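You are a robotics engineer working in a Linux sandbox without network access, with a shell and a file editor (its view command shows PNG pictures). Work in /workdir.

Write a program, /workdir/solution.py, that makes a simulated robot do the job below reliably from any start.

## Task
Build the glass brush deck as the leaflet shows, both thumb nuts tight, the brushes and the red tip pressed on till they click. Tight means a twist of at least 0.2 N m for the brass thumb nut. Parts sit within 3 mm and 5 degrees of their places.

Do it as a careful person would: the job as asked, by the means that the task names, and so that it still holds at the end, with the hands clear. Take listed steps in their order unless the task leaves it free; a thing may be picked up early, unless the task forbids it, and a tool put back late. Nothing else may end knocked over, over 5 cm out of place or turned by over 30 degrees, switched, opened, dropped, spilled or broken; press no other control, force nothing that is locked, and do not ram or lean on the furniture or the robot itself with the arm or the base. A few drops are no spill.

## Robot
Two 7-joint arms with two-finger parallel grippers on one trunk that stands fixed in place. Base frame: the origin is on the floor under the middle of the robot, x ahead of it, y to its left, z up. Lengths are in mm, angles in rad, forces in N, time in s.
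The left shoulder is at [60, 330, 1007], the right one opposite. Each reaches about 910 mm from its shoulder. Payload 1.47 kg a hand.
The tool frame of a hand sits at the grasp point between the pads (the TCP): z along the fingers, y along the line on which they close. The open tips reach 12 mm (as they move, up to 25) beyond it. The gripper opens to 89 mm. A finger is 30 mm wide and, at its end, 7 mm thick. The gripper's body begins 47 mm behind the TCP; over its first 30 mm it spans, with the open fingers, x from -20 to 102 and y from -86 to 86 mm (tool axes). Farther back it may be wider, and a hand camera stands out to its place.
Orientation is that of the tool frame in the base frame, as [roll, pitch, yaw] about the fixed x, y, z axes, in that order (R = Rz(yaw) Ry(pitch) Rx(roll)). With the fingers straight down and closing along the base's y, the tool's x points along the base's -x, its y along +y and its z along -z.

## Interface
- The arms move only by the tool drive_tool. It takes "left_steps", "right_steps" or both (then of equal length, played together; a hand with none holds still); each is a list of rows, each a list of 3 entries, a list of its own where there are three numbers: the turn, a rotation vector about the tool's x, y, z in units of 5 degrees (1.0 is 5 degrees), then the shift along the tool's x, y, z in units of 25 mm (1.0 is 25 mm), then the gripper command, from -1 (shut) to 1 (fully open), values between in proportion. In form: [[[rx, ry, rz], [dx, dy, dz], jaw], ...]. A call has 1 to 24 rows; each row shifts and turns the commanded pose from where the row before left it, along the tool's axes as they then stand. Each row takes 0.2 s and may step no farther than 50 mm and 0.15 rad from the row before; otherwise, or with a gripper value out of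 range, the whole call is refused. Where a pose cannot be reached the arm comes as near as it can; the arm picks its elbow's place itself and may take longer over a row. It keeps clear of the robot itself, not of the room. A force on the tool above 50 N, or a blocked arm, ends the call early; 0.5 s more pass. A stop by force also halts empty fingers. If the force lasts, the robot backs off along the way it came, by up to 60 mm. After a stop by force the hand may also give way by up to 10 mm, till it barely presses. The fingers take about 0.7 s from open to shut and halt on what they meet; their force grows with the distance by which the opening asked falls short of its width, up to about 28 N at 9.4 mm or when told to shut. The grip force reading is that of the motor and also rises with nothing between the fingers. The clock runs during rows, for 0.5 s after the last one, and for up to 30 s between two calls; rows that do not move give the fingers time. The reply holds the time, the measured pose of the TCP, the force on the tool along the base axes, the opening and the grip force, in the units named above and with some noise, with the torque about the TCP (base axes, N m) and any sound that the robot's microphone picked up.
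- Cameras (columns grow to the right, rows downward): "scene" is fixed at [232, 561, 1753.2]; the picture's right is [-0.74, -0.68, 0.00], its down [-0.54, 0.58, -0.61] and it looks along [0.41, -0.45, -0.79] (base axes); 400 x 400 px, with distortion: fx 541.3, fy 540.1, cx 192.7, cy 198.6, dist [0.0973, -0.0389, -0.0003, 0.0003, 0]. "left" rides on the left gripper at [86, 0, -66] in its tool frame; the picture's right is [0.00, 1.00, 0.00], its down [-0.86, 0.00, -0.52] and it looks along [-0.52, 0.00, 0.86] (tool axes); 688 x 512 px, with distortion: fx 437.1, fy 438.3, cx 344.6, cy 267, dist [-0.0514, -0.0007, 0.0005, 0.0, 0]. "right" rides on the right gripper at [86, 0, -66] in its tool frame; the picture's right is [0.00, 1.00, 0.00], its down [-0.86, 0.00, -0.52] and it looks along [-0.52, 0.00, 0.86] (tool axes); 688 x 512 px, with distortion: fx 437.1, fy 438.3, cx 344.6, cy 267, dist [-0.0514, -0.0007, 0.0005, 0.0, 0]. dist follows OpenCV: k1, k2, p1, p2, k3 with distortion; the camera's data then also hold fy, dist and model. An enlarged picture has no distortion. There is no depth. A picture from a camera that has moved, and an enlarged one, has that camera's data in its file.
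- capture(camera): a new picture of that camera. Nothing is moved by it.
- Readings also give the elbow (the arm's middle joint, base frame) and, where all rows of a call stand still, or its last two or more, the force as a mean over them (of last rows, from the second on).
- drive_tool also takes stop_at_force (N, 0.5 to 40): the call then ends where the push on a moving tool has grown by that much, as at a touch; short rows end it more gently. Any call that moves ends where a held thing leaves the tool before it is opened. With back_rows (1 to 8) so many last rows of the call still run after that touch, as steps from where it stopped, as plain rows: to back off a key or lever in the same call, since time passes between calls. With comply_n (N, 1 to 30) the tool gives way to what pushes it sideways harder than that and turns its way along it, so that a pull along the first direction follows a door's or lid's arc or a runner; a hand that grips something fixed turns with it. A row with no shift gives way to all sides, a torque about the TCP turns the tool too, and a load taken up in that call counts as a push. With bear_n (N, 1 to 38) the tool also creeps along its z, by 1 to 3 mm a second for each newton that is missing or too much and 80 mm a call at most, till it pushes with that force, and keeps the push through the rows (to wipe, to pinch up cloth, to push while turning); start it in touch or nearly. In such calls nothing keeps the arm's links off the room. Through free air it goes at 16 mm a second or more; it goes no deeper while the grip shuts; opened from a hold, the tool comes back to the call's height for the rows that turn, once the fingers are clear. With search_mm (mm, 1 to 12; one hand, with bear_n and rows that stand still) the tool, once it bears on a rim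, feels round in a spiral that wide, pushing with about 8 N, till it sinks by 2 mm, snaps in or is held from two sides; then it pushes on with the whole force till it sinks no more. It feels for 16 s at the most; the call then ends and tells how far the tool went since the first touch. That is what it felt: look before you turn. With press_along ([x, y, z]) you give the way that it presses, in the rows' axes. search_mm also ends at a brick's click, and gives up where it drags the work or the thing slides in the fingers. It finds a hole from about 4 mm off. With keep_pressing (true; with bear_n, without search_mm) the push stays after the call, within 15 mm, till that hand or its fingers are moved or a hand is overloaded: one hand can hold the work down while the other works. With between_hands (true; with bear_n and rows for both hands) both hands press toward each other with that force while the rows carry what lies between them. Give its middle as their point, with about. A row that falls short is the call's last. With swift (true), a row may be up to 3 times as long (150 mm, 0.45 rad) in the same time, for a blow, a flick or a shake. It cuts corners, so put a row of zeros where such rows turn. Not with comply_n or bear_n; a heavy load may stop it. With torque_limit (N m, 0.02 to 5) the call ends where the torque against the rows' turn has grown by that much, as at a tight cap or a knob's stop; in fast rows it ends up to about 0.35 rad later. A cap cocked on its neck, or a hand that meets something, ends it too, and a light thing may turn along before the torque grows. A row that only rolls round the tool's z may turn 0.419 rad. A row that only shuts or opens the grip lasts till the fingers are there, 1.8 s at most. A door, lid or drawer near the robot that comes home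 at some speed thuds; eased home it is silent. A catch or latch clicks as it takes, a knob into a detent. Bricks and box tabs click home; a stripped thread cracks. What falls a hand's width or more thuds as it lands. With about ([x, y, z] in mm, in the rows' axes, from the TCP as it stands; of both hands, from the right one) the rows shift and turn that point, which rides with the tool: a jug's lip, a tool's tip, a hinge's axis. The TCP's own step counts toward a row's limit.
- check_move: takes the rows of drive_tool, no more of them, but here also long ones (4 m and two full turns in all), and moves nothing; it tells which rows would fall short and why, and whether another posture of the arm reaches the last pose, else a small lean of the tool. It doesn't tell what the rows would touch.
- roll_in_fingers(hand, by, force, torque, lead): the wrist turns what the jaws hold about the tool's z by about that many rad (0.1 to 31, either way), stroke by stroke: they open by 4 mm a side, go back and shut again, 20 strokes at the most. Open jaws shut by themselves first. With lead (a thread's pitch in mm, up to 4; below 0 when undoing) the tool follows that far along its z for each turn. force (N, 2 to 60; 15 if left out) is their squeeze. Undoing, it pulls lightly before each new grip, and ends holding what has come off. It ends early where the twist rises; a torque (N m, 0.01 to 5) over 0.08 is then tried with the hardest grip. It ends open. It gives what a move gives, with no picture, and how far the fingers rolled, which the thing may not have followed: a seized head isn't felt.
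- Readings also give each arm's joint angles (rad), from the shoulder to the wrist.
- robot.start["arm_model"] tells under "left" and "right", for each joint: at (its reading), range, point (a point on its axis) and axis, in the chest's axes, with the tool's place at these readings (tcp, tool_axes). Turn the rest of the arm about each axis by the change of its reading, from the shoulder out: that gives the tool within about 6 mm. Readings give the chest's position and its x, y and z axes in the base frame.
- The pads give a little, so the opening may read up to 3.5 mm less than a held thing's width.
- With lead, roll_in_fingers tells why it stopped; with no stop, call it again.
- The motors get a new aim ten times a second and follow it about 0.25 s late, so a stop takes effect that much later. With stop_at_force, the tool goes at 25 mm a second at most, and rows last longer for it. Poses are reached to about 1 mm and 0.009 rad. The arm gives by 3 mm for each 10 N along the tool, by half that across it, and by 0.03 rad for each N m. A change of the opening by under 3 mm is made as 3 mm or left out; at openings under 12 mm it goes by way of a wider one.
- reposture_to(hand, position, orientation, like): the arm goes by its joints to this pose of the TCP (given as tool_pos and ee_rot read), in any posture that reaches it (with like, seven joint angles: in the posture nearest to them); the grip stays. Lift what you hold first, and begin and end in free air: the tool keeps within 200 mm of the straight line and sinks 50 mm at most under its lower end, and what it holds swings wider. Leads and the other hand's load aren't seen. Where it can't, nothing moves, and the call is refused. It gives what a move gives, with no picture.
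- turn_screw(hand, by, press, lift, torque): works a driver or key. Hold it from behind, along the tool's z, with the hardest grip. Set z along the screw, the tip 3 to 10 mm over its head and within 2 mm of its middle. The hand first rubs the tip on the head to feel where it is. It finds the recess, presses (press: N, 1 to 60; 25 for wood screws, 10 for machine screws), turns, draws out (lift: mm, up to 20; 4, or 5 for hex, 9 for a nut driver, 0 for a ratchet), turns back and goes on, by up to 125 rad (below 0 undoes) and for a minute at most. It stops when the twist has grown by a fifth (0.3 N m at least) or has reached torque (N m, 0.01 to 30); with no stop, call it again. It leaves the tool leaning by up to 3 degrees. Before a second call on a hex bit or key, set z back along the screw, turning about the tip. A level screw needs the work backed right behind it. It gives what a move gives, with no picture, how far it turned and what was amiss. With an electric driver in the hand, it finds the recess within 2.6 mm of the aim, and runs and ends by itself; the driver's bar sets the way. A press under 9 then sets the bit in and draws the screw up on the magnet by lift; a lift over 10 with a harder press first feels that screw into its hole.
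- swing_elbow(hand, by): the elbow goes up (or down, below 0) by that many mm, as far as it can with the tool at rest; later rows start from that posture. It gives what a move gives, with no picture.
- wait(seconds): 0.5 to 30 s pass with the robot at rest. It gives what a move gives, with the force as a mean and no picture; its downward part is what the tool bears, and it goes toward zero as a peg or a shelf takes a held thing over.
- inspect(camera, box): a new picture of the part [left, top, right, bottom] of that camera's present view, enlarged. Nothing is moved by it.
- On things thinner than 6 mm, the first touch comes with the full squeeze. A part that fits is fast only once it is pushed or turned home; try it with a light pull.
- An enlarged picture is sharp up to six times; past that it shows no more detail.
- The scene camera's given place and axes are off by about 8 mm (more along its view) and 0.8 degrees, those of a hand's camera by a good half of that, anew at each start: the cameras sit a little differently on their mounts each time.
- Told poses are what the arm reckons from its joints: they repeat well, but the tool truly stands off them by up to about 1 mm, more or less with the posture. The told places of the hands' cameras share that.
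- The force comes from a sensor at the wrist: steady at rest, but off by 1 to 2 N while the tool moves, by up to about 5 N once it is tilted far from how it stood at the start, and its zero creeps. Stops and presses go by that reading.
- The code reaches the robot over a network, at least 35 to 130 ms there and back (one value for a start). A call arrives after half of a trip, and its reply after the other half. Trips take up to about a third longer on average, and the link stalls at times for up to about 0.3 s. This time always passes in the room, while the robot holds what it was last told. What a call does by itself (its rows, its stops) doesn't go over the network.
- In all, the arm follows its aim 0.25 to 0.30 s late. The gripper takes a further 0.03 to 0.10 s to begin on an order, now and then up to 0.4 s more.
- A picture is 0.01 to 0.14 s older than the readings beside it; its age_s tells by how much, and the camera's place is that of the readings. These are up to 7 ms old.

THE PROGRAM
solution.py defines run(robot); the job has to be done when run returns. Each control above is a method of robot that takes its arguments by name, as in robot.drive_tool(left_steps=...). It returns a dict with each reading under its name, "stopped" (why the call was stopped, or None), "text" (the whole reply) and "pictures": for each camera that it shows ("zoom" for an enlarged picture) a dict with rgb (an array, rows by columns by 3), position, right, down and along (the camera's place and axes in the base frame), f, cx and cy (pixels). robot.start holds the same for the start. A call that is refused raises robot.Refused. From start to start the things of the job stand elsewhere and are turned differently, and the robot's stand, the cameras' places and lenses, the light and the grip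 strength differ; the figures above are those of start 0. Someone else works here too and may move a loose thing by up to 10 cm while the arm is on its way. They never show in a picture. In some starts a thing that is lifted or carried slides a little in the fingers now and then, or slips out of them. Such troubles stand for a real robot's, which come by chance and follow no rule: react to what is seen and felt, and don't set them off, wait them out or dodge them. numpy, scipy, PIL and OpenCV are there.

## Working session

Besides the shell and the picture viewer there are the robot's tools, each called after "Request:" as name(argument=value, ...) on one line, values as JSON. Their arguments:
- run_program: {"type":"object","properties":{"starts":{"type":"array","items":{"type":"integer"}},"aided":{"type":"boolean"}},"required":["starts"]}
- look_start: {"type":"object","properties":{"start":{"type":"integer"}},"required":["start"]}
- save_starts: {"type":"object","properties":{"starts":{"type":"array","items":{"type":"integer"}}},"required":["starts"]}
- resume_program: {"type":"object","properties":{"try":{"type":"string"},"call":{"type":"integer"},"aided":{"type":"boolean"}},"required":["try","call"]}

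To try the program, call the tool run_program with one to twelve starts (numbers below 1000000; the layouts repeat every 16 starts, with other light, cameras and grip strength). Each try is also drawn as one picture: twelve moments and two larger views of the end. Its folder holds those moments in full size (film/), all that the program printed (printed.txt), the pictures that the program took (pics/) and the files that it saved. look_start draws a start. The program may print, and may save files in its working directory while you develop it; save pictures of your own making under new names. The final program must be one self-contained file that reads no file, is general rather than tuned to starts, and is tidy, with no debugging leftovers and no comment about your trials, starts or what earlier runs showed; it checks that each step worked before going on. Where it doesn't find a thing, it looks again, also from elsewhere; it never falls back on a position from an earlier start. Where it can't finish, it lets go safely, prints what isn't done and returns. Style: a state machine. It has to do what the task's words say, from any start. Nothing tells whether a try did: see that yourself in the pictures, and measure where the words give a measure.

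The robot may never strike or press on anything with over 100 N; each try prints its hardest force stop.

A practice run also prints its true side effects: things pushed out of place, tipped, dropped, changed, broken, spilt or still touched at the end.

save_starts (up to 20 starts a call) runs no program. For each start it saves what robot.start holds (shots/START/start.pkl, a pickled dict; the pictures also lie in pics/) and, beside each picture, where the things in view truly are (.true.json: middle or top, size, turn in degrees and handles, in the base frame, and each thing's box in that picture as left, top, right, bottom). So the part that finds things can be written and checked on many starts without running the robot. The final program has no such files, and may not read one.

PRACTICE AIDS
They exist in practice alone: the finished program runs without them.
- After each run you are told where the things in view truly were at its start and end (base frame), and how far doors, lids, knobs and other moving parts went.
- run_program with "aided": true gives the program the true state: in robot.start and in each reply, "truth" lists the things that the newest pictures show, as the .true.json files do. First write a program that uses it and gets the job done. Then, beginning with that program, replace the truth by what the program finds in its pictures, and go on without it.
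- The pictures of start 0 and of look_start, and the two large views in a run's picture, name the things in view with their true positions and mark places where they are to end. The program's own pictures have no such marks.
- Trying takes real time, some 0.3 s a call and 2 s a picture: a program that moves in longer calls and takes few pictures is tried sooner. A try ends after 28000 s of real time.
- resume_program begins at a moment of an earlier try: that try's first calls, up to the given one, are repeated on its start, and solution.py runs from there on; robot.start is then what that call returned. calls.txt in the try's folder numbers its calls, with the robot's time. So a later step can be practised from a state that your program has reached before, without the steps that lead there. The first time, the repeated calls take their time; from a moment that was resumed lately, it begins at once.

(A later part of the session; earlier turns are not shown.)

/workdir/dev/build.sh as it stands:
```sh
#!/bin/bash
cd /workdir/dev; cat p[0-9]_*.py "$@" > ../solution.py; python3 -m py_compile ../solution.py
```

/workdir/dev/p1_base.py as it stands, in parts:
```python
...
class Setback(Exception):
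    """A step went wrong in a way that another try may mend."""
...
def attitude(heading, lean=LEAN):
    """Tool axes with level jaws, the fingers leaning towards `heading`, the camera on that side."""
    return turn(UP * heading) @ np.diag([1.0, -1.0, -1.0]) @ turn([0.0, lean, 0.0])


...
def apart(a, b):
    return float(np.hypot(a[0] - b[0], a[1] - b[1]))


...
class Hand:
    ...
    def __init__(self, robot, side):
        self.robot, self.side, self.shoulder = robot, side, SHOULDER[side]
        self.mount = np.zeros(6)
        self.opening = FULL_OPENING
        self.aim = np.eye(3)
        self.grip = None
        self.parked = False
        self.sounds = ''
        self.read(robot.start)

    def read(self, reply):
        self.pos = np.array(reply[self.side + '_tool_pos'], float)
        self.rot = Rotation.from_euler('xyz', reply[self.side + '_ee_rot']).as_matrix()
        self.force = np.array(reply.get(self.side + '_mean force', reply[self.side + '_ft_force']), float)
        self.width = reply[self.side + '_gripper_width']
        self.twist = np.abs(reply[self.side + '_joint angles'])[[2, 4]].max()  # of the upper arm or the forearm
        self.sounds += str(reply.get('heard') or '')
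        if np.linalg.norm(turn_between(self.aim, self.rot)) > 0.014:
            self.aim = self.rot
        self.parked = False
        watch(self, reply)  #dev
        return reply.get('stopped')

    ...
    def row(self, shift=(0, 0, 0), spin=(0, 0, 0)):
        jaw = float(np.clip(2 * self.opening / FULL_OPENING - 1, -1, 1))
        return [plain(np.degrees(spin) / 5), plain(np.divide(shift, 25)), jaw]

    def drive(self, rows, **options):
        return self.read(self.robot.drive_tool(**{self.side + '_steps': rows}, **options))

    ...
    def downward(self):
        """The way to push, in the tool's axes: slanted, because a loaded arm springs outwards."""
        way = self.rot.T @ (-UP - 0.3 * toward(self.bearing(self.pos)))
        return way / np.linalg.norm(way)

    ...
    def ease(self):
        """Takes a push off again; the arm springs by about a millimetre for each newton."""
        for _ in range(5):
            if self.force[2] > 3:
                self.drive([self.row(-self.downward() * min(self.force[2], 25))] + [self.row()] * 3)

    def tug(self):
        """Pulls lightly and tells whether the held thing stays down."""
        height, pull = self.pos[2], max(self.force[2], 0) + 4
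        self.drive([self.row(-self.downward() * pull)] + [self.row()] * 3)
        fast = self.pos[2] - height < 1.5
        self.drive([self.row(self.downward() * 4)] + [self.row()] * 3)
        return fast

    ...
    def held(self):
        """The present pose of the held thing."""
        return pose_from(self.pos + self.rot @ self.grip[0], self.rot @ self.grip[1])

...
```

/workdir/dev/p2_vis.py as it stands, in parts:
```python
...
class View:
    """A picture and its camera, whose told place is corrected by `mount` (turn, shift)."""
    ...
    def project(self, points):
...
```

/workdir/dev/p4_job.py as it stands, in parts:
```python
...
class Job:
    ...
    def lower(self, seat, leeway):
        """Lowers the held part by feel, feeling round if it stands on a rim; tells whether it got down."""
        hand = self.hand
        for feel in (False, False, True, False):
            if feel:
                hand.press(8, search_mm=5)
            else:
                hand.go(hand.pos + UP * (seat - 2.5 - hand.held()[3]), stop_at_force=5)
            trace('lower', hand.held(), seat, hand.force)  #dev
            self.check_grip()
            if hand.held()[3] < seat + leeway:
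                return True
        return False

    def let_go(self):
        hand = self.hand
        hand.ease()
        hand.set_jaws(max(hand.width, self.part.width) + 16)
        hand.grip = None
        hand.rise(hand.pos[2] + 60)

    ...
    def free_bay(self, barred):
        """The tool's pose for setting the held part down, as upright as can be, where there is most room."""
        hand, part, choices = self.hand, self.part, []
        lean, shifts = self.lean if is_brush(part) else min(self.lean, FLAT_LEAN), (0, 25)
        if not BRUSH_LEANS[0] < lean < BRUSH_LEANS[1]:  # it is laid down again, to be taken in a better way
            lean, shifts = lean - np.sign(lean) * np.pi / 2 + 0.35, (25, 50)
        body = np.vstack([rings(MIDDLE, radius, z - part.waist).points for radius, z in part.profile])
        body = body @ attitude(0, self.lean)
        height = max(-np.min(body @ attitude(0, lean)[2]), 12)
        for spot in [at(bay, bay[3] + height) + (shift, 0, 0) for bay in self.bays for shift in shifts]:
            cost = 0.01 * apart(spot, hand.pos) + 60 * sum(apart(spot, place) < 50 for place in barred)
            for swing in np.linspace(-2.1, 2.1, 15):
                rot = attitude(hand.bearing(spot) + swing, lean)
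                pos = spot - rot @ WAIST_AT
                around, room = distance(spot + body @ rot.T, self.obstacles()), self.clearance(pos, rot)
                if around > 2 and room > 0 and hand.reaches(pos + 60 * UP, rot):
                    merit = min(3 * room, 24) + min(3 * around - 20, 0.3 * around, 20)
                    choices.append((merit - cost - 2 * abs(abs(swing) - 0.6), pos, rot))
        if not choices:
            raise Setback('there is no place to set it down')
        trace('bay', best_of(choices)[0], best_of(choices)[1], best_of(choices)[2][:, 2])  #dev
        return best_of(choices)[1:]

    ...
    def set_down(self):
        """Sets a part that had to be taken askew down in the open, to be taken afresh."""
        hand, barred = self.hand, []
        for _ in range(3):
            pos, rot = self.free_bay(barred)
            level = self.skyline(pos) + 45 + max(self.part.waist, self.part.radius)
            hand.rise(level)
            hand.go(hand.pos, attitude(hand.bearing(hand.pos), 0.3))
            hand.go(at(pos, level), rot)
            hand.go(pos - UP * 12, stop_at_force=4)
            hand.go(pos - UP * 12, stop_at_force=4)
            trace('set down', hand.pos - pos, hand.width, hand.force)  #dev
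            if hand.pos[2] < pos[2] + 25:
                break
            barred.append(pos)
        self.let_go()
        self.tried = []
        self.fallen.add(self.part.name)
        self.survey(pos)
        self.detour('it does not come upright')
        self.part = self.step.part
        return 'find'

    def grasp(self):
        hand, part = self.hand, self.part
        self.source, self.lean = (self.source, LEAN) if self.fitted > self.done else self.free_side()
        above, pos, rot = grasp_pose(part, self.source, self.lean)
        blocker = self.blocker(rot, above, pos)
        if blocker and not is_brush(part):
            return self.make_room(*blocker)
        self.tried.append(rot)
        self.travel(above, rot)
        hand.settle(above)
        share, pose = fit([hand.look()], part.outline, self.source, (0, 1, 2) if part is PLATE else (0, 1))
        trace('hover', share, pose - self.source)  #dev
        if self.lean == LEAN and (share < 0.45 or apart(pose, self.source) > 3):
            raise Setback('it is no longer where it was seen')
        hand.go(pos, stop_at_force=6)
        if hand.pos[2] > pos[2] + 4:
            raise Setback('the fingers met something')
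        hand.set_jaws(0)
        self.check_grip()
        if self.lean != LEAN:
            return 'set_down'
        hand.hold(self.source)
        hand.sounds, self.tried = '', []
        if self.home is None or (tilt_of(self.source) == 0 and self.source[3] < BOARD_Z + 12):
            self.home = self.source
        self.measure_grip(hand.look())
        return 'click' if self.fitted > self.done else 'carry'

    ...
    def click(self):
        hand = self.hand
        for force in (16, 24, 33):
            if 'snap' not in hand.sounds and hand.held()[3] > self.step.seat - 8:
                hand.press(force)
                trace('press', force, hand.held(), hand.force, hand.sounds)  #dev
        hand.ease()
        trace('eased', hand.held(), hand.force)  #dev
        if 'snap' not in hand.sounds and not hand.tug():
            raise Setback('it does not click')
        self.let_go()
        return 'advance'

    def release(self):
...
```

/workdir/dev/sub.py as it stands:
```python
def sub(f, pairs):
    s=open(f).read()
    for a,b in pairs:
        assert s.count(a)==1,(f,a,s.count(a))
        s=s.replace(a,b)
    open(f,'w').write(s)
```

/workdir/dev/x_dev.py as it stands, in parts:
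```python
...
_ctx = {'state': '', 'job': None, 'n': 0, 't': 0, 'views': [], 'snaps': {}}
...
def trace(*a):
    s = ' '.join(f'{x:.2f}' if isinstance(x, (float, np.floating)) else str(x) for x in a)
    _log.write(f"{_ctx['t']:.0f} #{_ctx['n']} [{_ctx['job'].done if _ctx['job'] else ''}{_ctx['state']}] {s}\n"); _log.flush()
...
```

View /tmp/tip80.png

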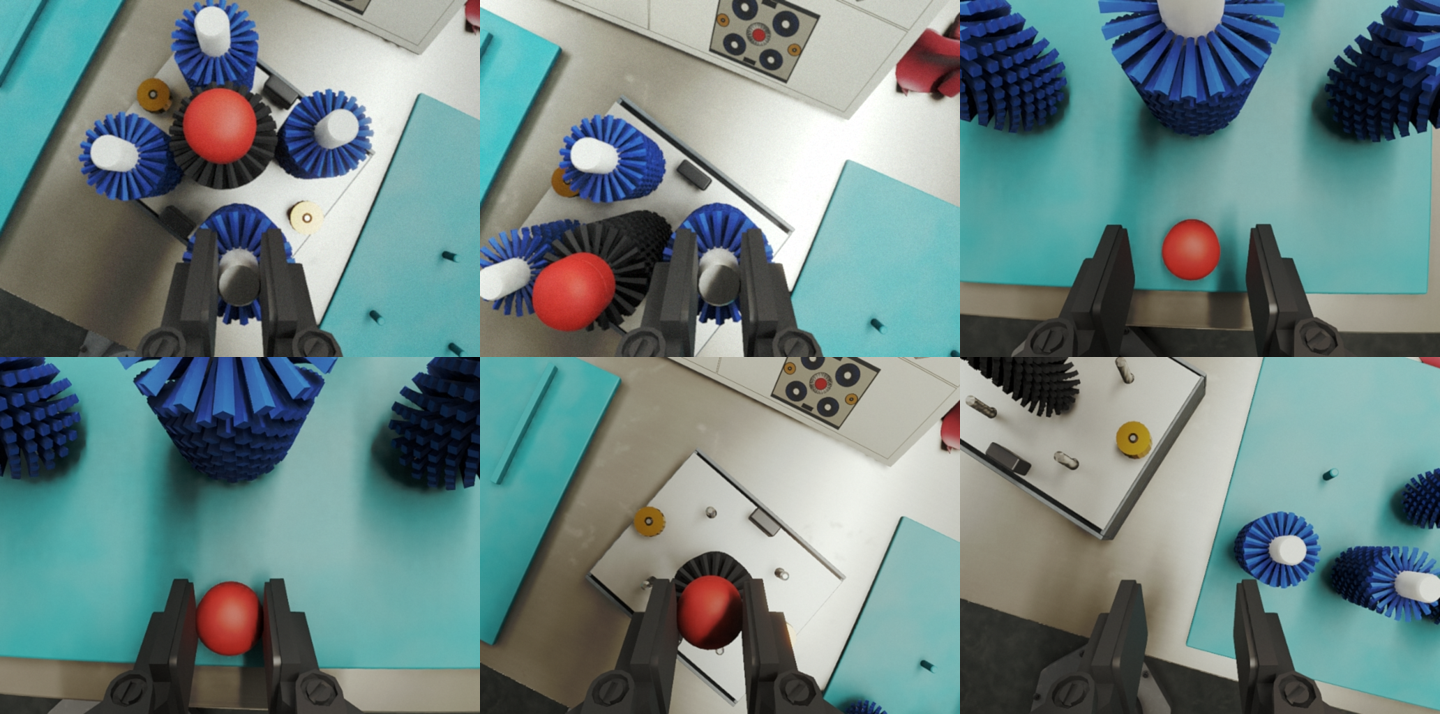

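```bash
cd /workdir/dev; cat > x29.py <<'E'
_w = watch
def watch(hand, reply):
    _w(hand, reply)
    j = _ctx['job']
    if j and j.done >= 8 and _ctx['state'] in ('insert', 'click'):
        trace('   .', hand.pos, hand.width, hand.force, reply.get('heard'), (reply.get('stopped') or '')[:80])
E
./build.sh x_dev.py x29.py
```

```text
(no output)
```

Request:
run_program(starts=[1006])

```text
start 1006: the program ran to its end; ended at 1188 s after 564 calls; force stops 0; side effects: none; picture: runs/075_start1006/film.png
truly, at the start (base frame, mm): brush deck case middle [722.0, -20.0, 774.0], turned -106.0 degrees; orange drive wheel middle [660.0, 295.0, 758.0], turned -91.0 degrees; white drive wheel middle [662.0, 384.0, 758.0], turned -91.0 degrees; white drive wheel middle [659.0, 206.0, 758.0], turned -91.0 degrees; white drive wheel middle [584.0, 340.0, 758.0], turned -91.0 degrees; white drive wheel middle [583.0, 251.0, 758.0], turned -91.0 degrees; deck plate middle [780.0, 293.0, 767.0], turned -91.0 degrees; tall black glass brush middle [728.0, -261.0, 814.0], turned -89.0 degrees; short blue glass brush middle [647.0, -219.0, 799.0], turned -89.0 degrees; short blue glass brush middle [649.0, -307.0, 799.0], turned -89.0 degrees; short blue glass brush middle [650.0, -395.0, 799.0], turned -89.0 degrees; short blue glass brush middle [729.0, -351.0, 799.0], turned -89.0 degrees; red brush tip middle [569.0, -308.0, 760.0], turned -89.0 degrees; brass thumb nut middle [568.0, -238.0, 756.0], turned -89.0 degrees; brass thumb nut middle [570.0, -378.0, 756.0], turned -89.0 degrees
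truly, at the end (base frame, mm): brush deck case middle [721.0, -20.0, 774.0], turned -106.0 degrees; orange drive wheel middle [722.0, -20.0, 768.0], turned -115.0 degrees; white drive wheel middle [774.0, 8.0, 768.0], turned -103.0 degrees; deck plate middle [721.0, -20.0, 789.0], turned -106.0 degrees; tall black glass brush middle [721.0, -20.0, 849.0], turned -70.0 degrees; short blue glass brush middle [773.0, 9.0, 834.0], turned -75.0 degrees; short blue glass brush middle [750.0, -72.0, 834.0], turned 119.0 degrees; short blue glass brush middle [693.0, 32.0, 834.0], turned -52.0 degrees; short blue glass brush middle [669.0, -48.0, 834.0], turned -62.0 degrees; red brush tip middle [721.0, -20.0, 915.0], turned -67.0 degrees; brass thumb nut middle [699.0, -95.0, 789.0], turned -113.0 degrees; brass thumb nut middle [743.0, 55.0, 789.0], turned -68.0 degrees; brush board middle [704.0, -306.0, 753.0], turned -89.0 degrees; drive wheel board middle [710.0, 294.0, 748.0], turned -91.0 degrees
white wheel, grasp: it is no longer where it was seen
thumb nut, carry: it is not in the jaws as it should be
short blue brush, carry: it is not in the jaws as it should be
```

```bash
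cd /workdir/dev; cat > x30.py <<'E'
def run(robot):
    print({k: v for k, v in robot.start.items() if k.startswith('right') or k in ('t', 'heard', 'stopped')})
    print(robot.start['text'][:900])
    robot.capture(camera='right')
    p = robot.capture(camera='scene')['pictures']['scene']
    v = View(p, np.zeros(6)); u = v.project(np.array([721., -20, 900]))
    robot.inspect(camera='scene', box=[int(u[0]-45), int(u[1]-45), int(u[0]+45), int(u[1]+45)])
E
./build.sh x_dev.py x30.py
```

```text
(no output)
```

Request:
resume_program(try="074_start1006", call=395)

```text
start 1006: the program ran to its end; ended at 935 s after 3 calls; force stops 0; side effects: gb brush1 is still touched; picture: runs/076_start1006/film.png
truly, at the start (base frame, mm): brush deck case middle [722.0, -20.0, 774.0], turned -106.0 degrees; orange drive wheel middle [660.0, 295.0, 758.0], turned -91.0 degrees; white drive wheel middle [662.0, 384.0, 758.0], turned -91.0 degrees; white drive wheel middle [659.0, 206.0, 758.0], turned -91.0 degrees; white drive wheel middle [584.0, 340.0, 758.0], turned -91.0 degrees; white drive wheel middle [583.0, 251.0, 758.0], turned -91.0 degrees; deck plate middle [780.0, 293.0, 767.0], turned -91.0 degrees; tall black glass brush middle [728.0, -261.0, 814.0], turned -89.0 degrees; short blue glass brush middle [647.0, -219.0, 799.0], turned -89.0 degrees; short blue glass brush middle [649.0, -307.0, 799.0], turned -89.0 degrees; short blue glass brush middle [650.0, -395.0, 799.0], turned -89.0 degrees; short blue glass brush middle [729.0, -351.0, 799.0], turned -89.0 degrees; red brush tip middle [569.0, -308.0, 760.0], turned -89.0 degrees; brass thumb nut middle [568.0, -238.0, 756.0], turned -89.0 degrees; brass thumb nut middle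 [570.0, -378.0, 756.0], turned -89.0 degrees
truly, at the end (base frame, mm): brush deck case middle [721.0, -19.0, 774.0], turned -106.0 degrees; orange drive wheel middle [722.0, -20.0, 768.0], turned -115.0 degrees; white drive wheel middle [670.0, -48.0, 768.0], turned -128.0 degrees; white drive wheel middle [750.0, -71.0, 768.0], turned -122.0 degrees; deck plate middle [722.0, -20.0, 789.0], turned -106.0 degrees; tall black glass brush middle [721.0, -19.0, 849.0], turned -70.0 degrees; short blue glass brush middle [772.0, 9.0, 834.0], turned -75.0 degrees; short blue glass brush middle [649.0, -307.0, 799.0], turned -89.0 degrees; short blue glass brush middle [650.0, -395.0, 799.0], turned -89.0 degrees; short blue glass brush middle [729.0, -351.0, 799.0], turned -89.0 degrees; red brush tip middle [804.0, 46.0, 793.0], turned -64.0 degrees; brass thumb nut middle [699.0, -94.0, 789.0], turned -113.0 degrees; brass thumb nut middle [743.0, 56.0, 789.0], turned -81.0 degrees; brush deck leaflet middle [1005.0, 66.0, 873.0], turned -91.0 degrees; drive wheel board middle [710.0, 294.0, 748.0], turned -91.0 degrees; brush board middle [704.0, -306.0, 753.0], turned -89.0 degrees
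{'stopped': None, 't': 935.0, 'right_tool_pos': [767.1, 6.1, 898.1], 'right_ee_rot': [-3.142, -0.572, 0.445], 'right_ft_force': [1.7, 2.3, 15.6], 'right_mean force': [0.66, 1.49, 12.14], 'right_moment': [0.02, -0.02, -0.04], 'right_gripper_width': 17.2, 'right_gripper_force': 28.4, 'right_joint angles': [0.408, 0.822, 0.051, 1.272, -0.066, 0.476, 0.037], 'right_elbow': [289.0, -228.1, 1167.9], "right joints allow a turn about the tool's z of": [3.491, -3.491], 'heard': 'snap'}
t: 935.0
left_tool_pos: [519.6, 330.2, 1020.3]
left_ee_rot: [3.142, -0.548, 0.001]
left_ft_force: [-0.2, 0.0, 1.0]
left_mean force: [-0.33, 0.09, 1.22]
left_moment: [0.0, 0.04, 0.0]
left_gripper_width: 37.2
left_gripper_force: 0.0
left_joint angles: [-0.03, -0.41, 0.03, 2.508, 0.019, 0.494, -0.01]
left_elbow: [-7.8, 326.1, 1297.0]
right_tool_pos: [767.1, 6.1, 898.1]
right_ee_rot: [-3.142, -0.572, 0.445]
right_ft_force: [1.7, 2.3, 15.6]
right_mean force: [0.66, 1.49, 12.14]
right_moment: [0.02, -0.02, -0.04]
right_gripper_width: 17.2
right_gripper_force: 28.4
right_joint angles: [0.408, 0.822, 0.051, 1.272, -0.066, 0.476, 0.037]
right_elbow: [289.0, -228.1, 1167.9]
right joints allow a turn about the tool's z of: [3.491, -3.491]
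chest position: [-0.4, -0.1, 1007.1]
chest axes: [[1.0, 0.0, 0.0004], [0.0, 1.0, 0.0], [-0.0004, 0.0, 1.0]]
heard: snap
stops so far: 1
```

```bash
cd /workdir/dev; cat > x30.py <<'E'
def run(robot):
    print({k[6:] if k.startswith('right') else k: v for k, v in robot.start.items() if k in ('right_tool_pos','right_ee_rot','right_ft_force','right_mean force','right_moment','right_gripper_width','t', 'heard', 'stopped')})
    robot.capture(camera='right')
    p = robot.capture(camera='scene')['pictures']['scene']
    v = View(p, np.zeros(6)); u = v.project(np.array([721., -20, 900]))
    robot.inspect(camera='scene', box=[int(u[0]-45), int(u[1]-45), int(u[0]+45), int(u[1]+45)])
E
./build.sh x_dev.py x30.py
```

```text
(no output)
```

Request:
resume_program(try="074_start1006", call=367)

```text
start 1006: the program ran to its end; ended at 895 s after 3 calls; force stops 0; side effects: gb tip is still touched; picture: runs/077_start1006/film.png
truly, at the start (base frame, mm): brush deck case middle [722.0, -20.0, 774.0], turned -106.0 degrees; orange drive wheel middle [660.0, 295.0, 758.0], turned -91.0 degrees; white drive wheel middle [662.0, 384.0, 758.0], turned -91.0 degrees; white drive wheel middle [659.0, 206.0, 758.0], turned -91.0 degrees; white drive wheel middle [584.0, 340.0, 758.0], turned -91.0 degrees; white drive wheel middle [583.0, 251.0, 758.0], turned -91.0 degrees; deck plate middle [780.0, 293.0, 767.0], turned -91.0 degrees; tall black glass brush middle [728.0, -261.0, 814.0], turned -89.0 degrees; short blue glass brush middle [647.0, -219.0, 799.0], turned -89.0 degrees; short blue glass brush middle [649.0, -307.0, 799.0], turned -89.0 degrees; short blue glass brush middle [650.0, -395.0, 799.0], turned -89.0 degrees; short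 blue glass brush middle [729.0, -351.0, 799.0], turned -89.0 degrees; red brush tip middle [569.0, -308.0, 760.0], turned -89.0 degrees; brass thumb nut middle [568.0, -238.0, 756.0], turned -89.0 degrees; brass thumb nut middle [570.0, -378.0, 756.0], turned -89.0 degrees
truly, at the end (base frame, mm): brush deck case middle [721.0, -19.0, 774.0], turned -106.0 degrees; orange drive wheel middle [721.0, -20.0, 768.0], turned -115.0 degrees; white drive wheel middle [670.0, -48.0, 768.0], turned -128.0 degrees; white drive wheel middle [750.0, -71.0, 768.0], turned -122.0 degrees; deck plate middle [722.0, -20.0, 789.0], turned -106.0 degrees; tall black glass brush middle [721.0, -19.0, 849.0], turned -70.0 degrees; short blue glass brush middle [647.0, -219.0, 799.0], turned -89.0 degrees; short blue glass brush middle [649.0, -307.0, 799.0], turned -89.0 degrees; short blue glass brush middle [650.0, -395.0, 799.0], turned -89.0 degrees; short blue glass brush middle [729.0, -351.0, 799.0], turned -89.0 degrees; red brush tip middle [721.0, -20.0, 917.0], turned -82.0 degrees; brass thumb nut middle [700.0, -94.0, 789.0], turned -113.0 degrees; brass thumb nut middle [743.0, 56.0, 789.0], turned -81.0 degrees; brush deck leaflet middle [1005.0, 66.0, 873.0], turned -91.0 degrees; drive wheel board middle [710.0, 294.0, 748.0], turned -91.0 degrees; brush board middle [704.0, -306.0, 753.0], turned -89.0 degrees
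{'stopped': "stopped in row 2 (right hand): the force on the tool changed by as much as was asked; the commanded pose now lies on the row's line, as far along as the tool got", 't': 894.8, 'tool_pos': [712.3, -24.0, 939.6], 'ee_rot': [3.138, -0.552, 0.441], 'ft_force': [-0.3, 0.1, 0.8], 'moment': [-0.01, 0.03, -0.03], 'gripper_width': 27.2}
```

Request:
resume_program(try="074_start1006", call=369)

```text
start 1006: the program ran to its end; ended at 901 s after 3 calls; force stops 0; side effects: gb tip is still touched; picture: runs/078_start1006/film.png
truly, at the start (base frame, mm): brush deck case middle [722.0, -20.0, 774.0], turned -106.0 degrees; orange drive wheel middle [660.0, 295.0, 758.0], turned -91.0 degrees; white drive wheel middle [662.0, 384.0, 758.0], turned -91.0 degrees; white drive wheel middle [659.0, 206.0, 758.0], turned -91.0 degrees; white drive wheel middle [584.0, 340.0, 758.0], turned -91.0 degrees; white drive wheel middle [583.0, 251.0, 758.0], turned -91.0 degrees; deck plate middle [780.0, 293.0, 767.0], turned -91.0 degrees; tall black glass brush middle [728.0, -261.0, 814.0], turned -89.0 degrees; short blue glass brush middle [647.0, -219.0, 799.0], turned -89.0 degrees; short blue glass brush middle [649.0, -307.0, 799.0], turned -89.0 degrees; short blue glass brush middle [650.0, -395.0, 799.0], turned -89.0 degrees; short blue glass brush middle [729.0, -351.0, 799.0], turned -89.0 degrees; red brush tip middle [569.0, -308.0, 760.0], turned -89.0 degrees; brass thumb nut middle [568.0, -238.0, 756.0], turned -89.0 degrees; brass thumb nut middle [570.0, -378.0, 756.0], turned -89.0 degrees
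truly, at the end (base frame, mm): brush deck case middle [721.0, -19.0, 774.0], turned -106.0 degrees; white drive wheel middle [693.0, 32.0, 768.0], turned -107.0 degrees; deck plate middle [722.0, -20.0, 789.0], turned -106.0 degrees; tall black glass brush middle [721.0, -19.0, 849.0], turned -70.0 degrees; short blue glass brush middle [647.0, -219.0, 799.0], turned -89.0 degrees; short blue glass brush middle [649.0, -307.0, 799.0], turned -89.0 degrees; short blue glass brush middle [650.0, -395.0, 799.0], turned -89.0 degrees; short blue glass brush middle [729.0, -351.0, 799.0], turned -89.0 degrees; red brush tip middle [720.0, -20.0, 916.0], turned -82.0 degrees; brass thumb nut middle [700.0, -94.0, 789.0], turned -113.0 degrees; brass thumb nut middle [743.0, 56.0, 789.0], turned -81.0 degrees; brush deck leaflet middle [1005.0, 66.0, 873.0], turned -91.0 degrees; drive wheel board middle [710.0, 294.0, 748.0], turned -91.0 degrees; brush board middle [704.0, -306.0, 753.0], turned -89.0 degrees; wine red napkin middle [993.0, -306.0, 757.0], its own corners [[950.0, -199.0, 741.0], [1083.0, -253.0, 748.0], [1035.0, -420.0, 741.0], [881.0, -365.0, 741.0]], 38% lying open
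{'stopped': None, 't': 900.2, 'tool_pos': [710.3, -24.7, 937.6], 'ee_rot': [3.136, -0.6, 0.442], 'ft_force': [3.0, 1.1, 24.1], 'mean force': [2.83, 1.04, 22.15], 'moment': [0.08, -0.18, -0.06], 'gripper_width': 27.2}
```

Request:
resume_program(try="074_start1006", call=370)

```text
start 1006: the program ran to its end; ended at 904 s after 3 calls; force stops 0; side effects: gb brush0 is still touched; gb tip is still touched; picture: runs/079_start1006/film.png
truly, at the start (base frame, mm): brush deck case middle [722.0, -20.0, 774.0], turned -106.0 degrees; orange drive wheel middle [660.0, 295.0, 758.0], turned -91.0 degrees; white drive wheel middle [662.0, 384.0, 758.0], turned -91.0 degrees; white drive wheel middle [659.0, 206.0, 758.0], turned -91.0 degrees; white drive wheel middle [584.0, 340.0, 758.0], turned -91.0 degrees; white drive wheel middle [583.0, 251.0, 758.0], turned -91.0 degrees; deck plate middle [780.0, 293.0, 767.0], turned -91.0 degrees; tall black glass brush middle [728.0, -261.0, 814.0], turned -89.0 degrees; short blue glass brush middle [647.0, -219.0, 799.0], turned -89.0 degrees; short blue glass brush middle [649.0, -307.0, 799.0], turned -89.0 degrees; short blue glass brush middle [650.0, -395.0, 799.0], turned -89.0 degrees; short blue glass brush middle [729.0, -351.0, 799.0], turned -89.0 degrees; red brush tip middle [569.0, -308.0, 760.0], turned -89.0 degrees; brass thumb nut middle [568.0, -238.0, 756.0], turned -89.0 degrees; brass thumb nut middle [570.0, -378.0, 756.0], turned -89.0 degrees
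truly, at the end (base frame, mm): brush deck case middle [721.0, -19.0, 774.0], turned -106.0 degrees; white drive wheel middle [693.0, 32.0, 768.0], turned -107.0 degrees; deck plate middle [722.0, -20.0, 789.0], turned -106.0 degrees; tall black glass brush middle [721.0, -19.0, 849.0], turned -70.0 degrees; short blue glass brush middle [647.0, -219.0, 799.0], turned -89.0 degrees; short blue glass brush middle [649.0, -307.0, 799.0], turned -89.0 degrees; short blue glass brush middle [650.0, -395.0, 799.0], turned -89.0 degrees; short blue glass brush middle [729.0, -351.0, 799.0], turned -89.0 degrees; red brush tip middle [721.0, -20.0, 915.0], turned -82.0 degrees; brass thumb nut middle [699.0, -94.0, 789.0], turned -113.0 degrees; brass thumb nut middle [743.0, 56.0, 789.0], turned -81.0 degrees; brush deck leaflet middle [1005.0, 66.0, 873.0], turned -91.0 degrees; brush board middle [704.0, -306.0, 753.0], turned -89.0 degrees; drive wheel board middle [710.0, 294.0, 748.0], turned -91.0 degrees; wine red napkin middle [993.0, -306.0, 757.0], its own corners [[950.0, -199.0, 741.0], [1083.0, -253.0, 748.0], [1035.0, -420.0, 741.0], [881.0, -365.0, 741.0]], 38% lying open
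{'stopped': 'stopped in row 10 (right hand): the arm was blocked (hand on something outside); the commanded pose is now the measured one', 't': 903.4, 'tool_pos': [708.4, -25.6, 927.6], 'ee_rot': [3.136, -0.614, 0.443], 'ft_force': [1.1, 0.7, 0.2], 'mean force': [5.63, 2.61, 27.4], 'moment': [-0.04, 0.06, -0.03], 'gripper_width': 27.2, 'heard': 'snap'}
```

Request:
resume_program(try="074_start1006", call=371)

```text
start 1006: the program ran to its end; ended at 905 s after 3 calls; force stops 0; side effects: gb tip is still touched; picture: runs/080_start1006/film.png
truly, at the start (base frame, mm): brush deck case middle [722.0, -20.0, 774.0], turned -106.0 degrees; orange drive wheel middle [660.0, 295.0, 758.0], turned -91.0 degrees; white drive wheel middle [662.0, 384.0, 758.0], turned -91.0 degrees; white drive wheel middle [659.0, 206.0, 758.0], turned -91.0 degrees; white drive wheel middle [584.0, 340.0, 758.0], turned -91.0 degrees; white drive wheel middle [583.0, 251.0, 758.0], turned -91.0 degrees; deck plate middle [780.0, 293.0, 767.0], turned -91.0 degrees; tall black glass brush middle [728.0, -261.0, 814.0], turned -89.0 degrees; short blue glass brush middle [647.0, -219.0, 799.0], turned -89.0 degrees; short blue glass brush middle [649.0, -307.0, 799.0], turned -89.0 degrees; short blue glass brush middle [650.0, -395.0, 799.0], turned -89.0 degrees; short blue glass brush middle [729.0, -351.0, 799.0], turned -89.0 degrees; red brush tip middle [569.0, -308.0, 760.0], turned -89.0 degrees; brass thumb nut middle [568.0, -238.0, 756.0], turned -89.0 degrees; brass thumb nut middle [570.0, -378.0, 756.0], turned -89.0 degrees
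truly, at the end (base frame, mm): brush deck case middle [721.0, -19.0, 774.0], turned -106.0 degrees; white drive wheel middle [693.0, 32.0, 768.0], turned -107.0 degrees; deck plate middle [722.0, -20.0, 789.0], turned -106.0 degrees; tall black glass brush middle [721.0, -19.0, 849.0], turned -70.0 degrees; short blue glass brush middle [647.0, -219.0, 799.0], turned -89.0 degrees; short blue glass brush middle [649.0, -307.0, 799.0], turned -89.0 degrees; short blue glass brush middle [650.0, -395.0, 799.0], turned -89.0 degrees; short blue glass brush middle [729.0, -351.0, 799.0], turned -89.0 degrees; red brush tip middle [728.0, -17.0, 940.0], turned -82.0 degrees; brass thumb nut middle [699.0, -94.0, 789.0], turned -113.0 degrees; brass thumb nut middle [743.0, 56.0, 789.0], turned -81.0 degrees; brush deck leaflet middle [1005.0, 66.0, 873.0], turned -91.0 degrees; drive wheel board middle [710.0, 294.0, 748.0], turned -91.0 degrees; brush board middle [704.0, -306.0, 753.0], turned -89.0 degrees; wine red napkin middle [993.0, -306.0, 757.0], its own corners [[950.0, -199.0, 741.0], [1083.0, -253.0, 748.0], [1035.0, -420.0, 741.0], [881.0, -365.0, 741.0]], 38% lying open
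{'stopped': None, 't': 904.8, 'tool_pos': [715.3, -22.7, 951.5], 'ee_rot': [3.136, -0.618, 0.443], 'ft_force': [-0.2, 0.5, -0.5], 'mean force': [-1.2, -0.1, -2.47], 'moment': [-0.04, -0.04, -0.07], 'gripper_width': 27.2, 'heard': 'pop'}
```

```bash
cd /workdir; python3 - <<'E'
import glob,re,collections
stat=collections.defaultdict(collections.Counter)
for f in sorted(glob.glob('runs/0*/log.txt')):
    if int(f[5:8])<60: continue
    cur=None;seq=[]
    for l in open(f):
        m=re.match(r'\d+ #\d+ \[(\d+)click\] (press|eased) (.*)',l)
        if not m: continue
        step=int(m[1]); kind={8:'tall',9:'tip'}.get(step,'blue')
        nums=[float(x) for x in re.findall(r'-?\d+\.?\d*',m[3])]
        if m[2]=='press':
            seq.append((int(nums[0]),nums[4],nums[9],'snap' in l))
        else:
            key=(seq[-1][0],seq[-1][3]) if seq else None
            stat[kind][key]+=1
            seat={'tall':784,'blue':784,'tip':904}[kind]
            if not seq or not seq[-1][3] or seq[-1][0]==33 or abs(nums[3]-seat)>3 or nums[8]<-3: print(f[5:18],kind,seq,'eased',nums[3],nums[8])
            seq=[]
for k,v in stat.items(): print(k,dict(v))
E
```

```text
066_start52/l tall [(16, 789.61, 12.48, False), (24, 788.46, 21.47, True)] eased 788.28 0.05
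070_start63/l tip [(16, 904.44, 13.21, False), (24, 898.04, 21.15, True)] eased 897.62 1.97
blue {(24, True): 147, (16, True): 6}
tall {(24, True): 39}
tip {(16, True): 31, (24, True): 7}
```

```bash
cd /workdir; grep -oh "'heard': '[^']*'" runs/0*/log.txt | sort | uniq -c; cd dev; grep -n "sounds\|\.force" p[0-9]_*.py; python3 - <<'E'
from sub import sub
sub('p1_base.py', [
("        self.sounds = ''\n", "        self.clicked = False\n"),
("        self.force = np.array(reply.get(self.side + '_mean force', reply[self.side + '_ft_force']), float)\n",
 "        force = reply[self.side + '_ft_force']\n"
 "        self.push = min(force[2], reply.get(self.side + '_mean force', force)[2])  # the mean lags when a grip slides\n"),
("        self.sounds += str(reply.get('heard') or '')\n",
 "        heard = str(reply.get('heard'))\n"
 "        self.clicked = (self.clicked or 'snap' in heard) and 'pop' not in heard\n"),
("""            if self.force[2] > 3:
                self.drive([self.row(-self.downward() * min(self.force[2], 25))] + [self.row()] * 3)""",
"""            if self.push > 3:
                self.drive([self.row(-self.downward() * min(self.push, 15))] + [self.row()] * 3)"""),
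("max(self.force[2], 0) + 4", "max(self.push, 0) + 4"),
])
sub('p4_job.py', [
("hand.sounds, self.tried = '', []", "hand.clicked, self.tried = False, []"),
("            if 'snap' not in hand.sounds and hand.held()[3] > self.step.seat - 8:", "            if not hand.clicked and hand.held()[3] > self.step.seat - 8:"),
("hand.held(), hand.force, hand.sounds)", "hand.held(), hand.push, 'snap' * hand.clicked)"),
("trace('eased', hand.held(), hand.force)", "trace('eased', hand.held(), hand.push)"),
("seat, hand.force)", "seat, hand.push)"),
("hand.width, hand.force)", "hand.width, hand.push)"),
("""        if 'snap' not in hand.sounds and not hand.tug():
            raise Setback('it does not click')
        self.let_go()
        return 'advance'
""", """        if not hand.clicked and not hand.tug():
            raise Setback('it does not click')
        return 'release'
"""),
])
E
grep -n "sounds\|\.force" p[0-9]_*.py x_dev.py x_drop.py; sed -i 's/hand.force/hand.push/' x29.py
cd /workdir; awk '{print}' runs/074_start1011/calls.txt | sed -n '186,262p' | awk '{printf "%s:%s:%s ", $1,$2,substr($4,1,4)}'; echo; ls runs/074_start1011/pics | grep png | sed -n '48,90p' | tr '\n' ' '
```

```text
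     49 'heard': 'snap'
     22 'heard': 'thud'
      3 'heard': 'thud, thud'
p1_base.py:118:        self.sounds = ''
p1_base.py:124:        self.force = np.array(reply.get(self.side + '_mean force', reply[self.side + '_ft_force']), float)
p1_base.py:127:        self.sounds += str(reply.get('heard') or '')
p1_base.py:216:            if self.force[2] > 3:
p1_base.py:217:                self.drive([self.row(-self.downward() * min(self.force[2], 25))] + [self.row()] * 3)
p1_base.py:221:        height, pull = self.pos[2], max(self.force[2], 0) + 4
p4_job.py:241:            trace('lower', hand.held(), seat, hand.force)  #dev
p4_job.py:568:            trace('set down', hand.pos - pos, hand.width, hand.force)  #dev
p4_job.py:602:        hand.sounds, self.tried = '', []
p4_job.py:632:            if 'snap' not in hand.sounds and hand.held()[3] > self.step.seat - 8:
p4_job.py:634:                trace('press', force, hand.held(), hand.force, hand.sounds)  #dev
p4_job.py:636:        trace('eased', hand.held(), hand.force)  #dev
p4_job.py:637:        if 'snap' not in hand.sounds and not hand.tug():
186:292.4:driv 187:294.8:driv 188:296.2:driv 189:297.4:driv 190:299.5:driv 191:299.6:capt 192:301.2:driv 193:303.0:repo 194:304.3:repo 195:306.4:driv 196:306.4:capt 197:307.7:driv 198:307.8:capt 199:309.7:driv 200:309.8:capt 201:313.3:driv 202:314.2:repo 203:316.1:driv 204:316.1:capt 205:317.5:driv 206:317.6:capt 207:321.1:driv 208:322.1:repo 209:323.6:driv 210:323.6:capt 211:324.9:driv 212:325.0:capt 213:328.9:driv 214:331.0:repo 215:332.9:driv 216:333.9:driv 217:334.9:driv 218:335.9:driv 219:338.6:driv 220:340.0:driv 221:345.2:driv 222:347.3:driv 223:348.9:driv 224:356.9:driv 225:358.0:driv 226:359.4:driv 227:360.6:driv 228:362.5:driv 229:362.6:capt 230:370.4:driv 231:371.7:repo 232:373.4:driv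 233:373.4:capt 234:374.8:driv 235:374.9:capt 236:377.7:driv 237:381.2:driv 238:382.4:driv 239:384.3:driv 240:385.7:driv 241:386.9:driv 242:390.2:driv 243:390.3:capt 244:391.9:driv 245:391.9:capt 246:393.8:driv 247:393.9:capt 248:396.5:driv 249:396.6:capt 250:403.7:driv 251:405.1:repo 252:406.8:driv 253:406.8:capt 254:408.2:driv 255:408.3:capt 256:415.4:driv 257:416.4:repo 258:417.8:driv 259:417.9:capt 260:419.2:driv 261:419.3:capt 262:422.3:driv 
201_left.png 203_left.png 205_left.png 208_left.png 212_left.png 222_left.png 228_right.png 230_right.png 232_right.png 236_right.png 238_right.png 243_right.png 245_right.png 264_right.png 268_right.png 270_right.png 279_right.png 281_right.png 283_right.png 285_right.png 290_right.png 292_right.png 296_right.png 298_right.png 320_left.png 326_right.png 328_right.png 332_right.png 335_right.png 338_right.png 349_right.png 351_right.png 397_right.png 401_right.png 403_right.png 405_right.png 409_right.png 413_right.png 420_right.png 424_left.png 471_left.png 476_right.png 478_right.png 
```

```bash
cd /workdir; python3 - <<'E'
from PIL import Image, ImageDraw
ns=['228_right','230_right','232_right','236_right','238_right','243_right','245_right','264_right','268_right','270_right','279_right','281_right']
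W=Image.new('RGB',(344*4,256*3))
for i,n in enumerate(ns):
    m=Image.open(f'runs/074_start1011/pics/{n}.png').convert('RGB').resize((344,256)); ImageDraw.Draw(m).text((4,4),n,fill=(255,255,0)); W.paste(m,((i%4)*344,(i//4)*256))
W.save('/tmp/n1011.png')
E
cd dev; ./build.sh x_dev.py
```

```text
(no output)
```

View /tmp/n1011.png

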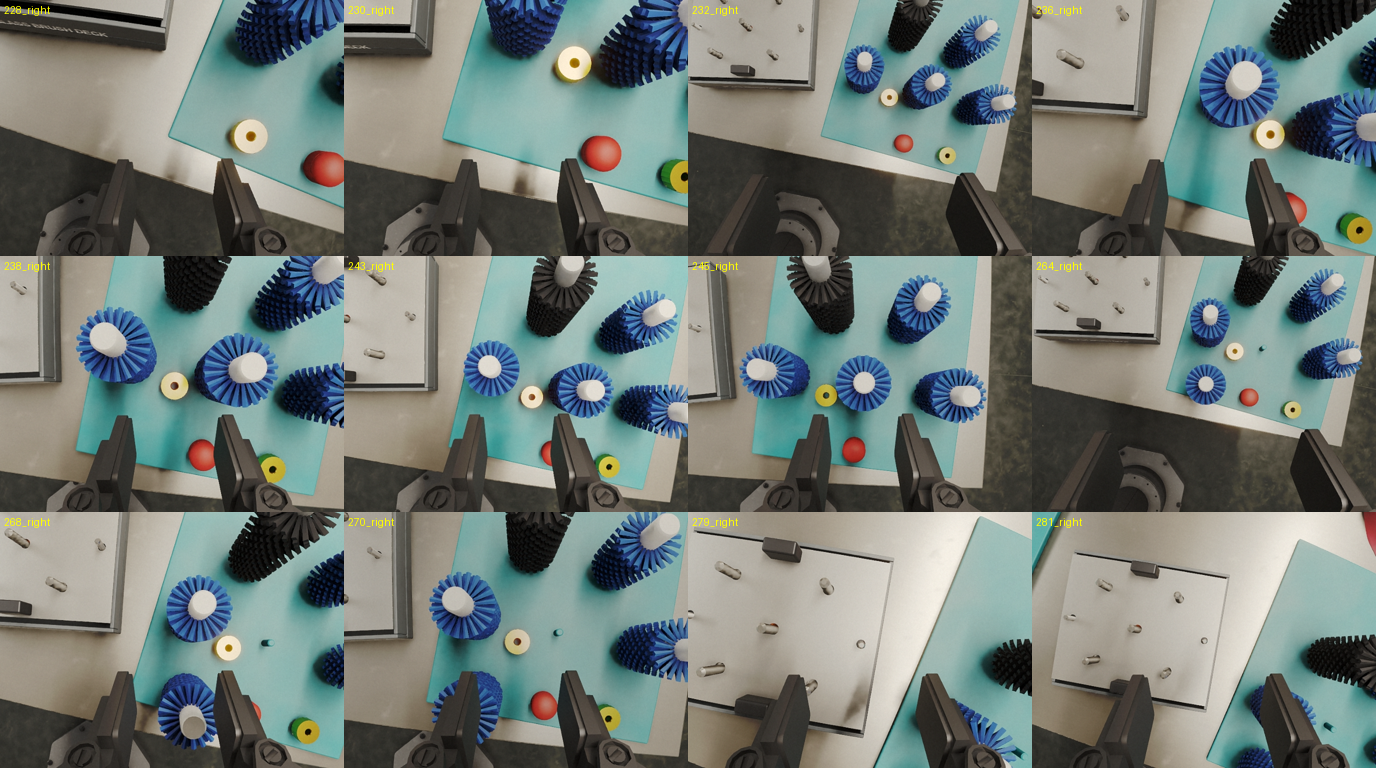

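```bash
cd /workdir/dev; python3 - <<'E'
from sub import sub
sub('p4_job.py', [
("""        height = max(-np.min(body @ attitude(0, lean)[2]), 12)
""", """        height = max(-np.min(body @ attitude(0, lean)[2]), 12)
        wanted = [pose for kind, pose in self.loose if kind is self.step.part and kind is not part]
"""),
("""60 * sum(apart(spot, place) < 50 for place in barred)
""", """60 * sum(apart(spot, place) < 50 for place in barred)
            cost += 0.3 * sum(max(0.0, 150 - apart(spot, pose)) for pose in wanted)
"""),
])
E
cat x_drop.py; cat x27.py; ./build.sh x_dev.py
```

```text
def drops(robot, folder, call, plan, read=False, stop=True):
    job = restore(robot, folder, call)
    if read: job.hand.read(robot.start)
    carry = job.carry; ends = {}
    def fake():
        if not plan: return carry()
        f, tilt, side = plan.pop(0); hand = job.hand
        level = max(job.step.entry, 808) + 14
        start = ends.setdefault('start', job.home); goal = job.over_target(level)
        hand.go(hand.pos + UP * (level + 5 - hand.held()[3]), step=25)
        mid = start + f * (goal - start); mid[3] = level; mid[4:] = 0; mid[2] = hand.bearing(mid); mid[0] += side
        if job.posts(): job.convey(mid)
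        hand.bring(mid, step=25)
        if tilt > 2:
            b = hand.bearing(hand.pos); hand.go(hand.pos + UP * 60)
            hand.go(hand.pos, attitude(b, 1.2)); hand.go(hand.pos, hand.aim @ turn(UP * 1.5 * np.sign(hand.shoulder[1]))); hand.go(hand.pos, hand.aim @ turn(UP * 1.5 * np.sign(hand.shoulder[1])))
            hand.go(hand.pos, turn(-(tilt - 1.745) * toward(b + np.pi / 2)) @ hand.aim)
        elif tilt: hand.go(hand.pos + UP * (0 if tilt > 0 else 20), attitude(hand.bearing(hand.pos), LEAN - tilt))
        trace('DROP', f, tilt, hand.held())
        hand.set_jaws(job.step.part.width + 20)
        if tilt > 2: hand.go(hand.pos + UP * 60); hand.swing_towards(hand.pos, attitude(hand.bearing(hand.pos))); hand.go(at(mid, 900))
        else: hand.go(hand.pos + UP * 30, attitude(hand.bearing(hand.pos)))
        job.setbacks = 0
        raise Setback('dropped')
    job.carry = fake
    adv = job.advance
    if stop: job.advance = lambda: (adv(), setattr(job, 'done', 14), None)[2]
    job.run()
def run(robot):
    drops(robot, '058_start52', 90, [(0.2, 0.0, 0), (0.5, -0.5, 0), (0.8, 2.6, 0)])
```

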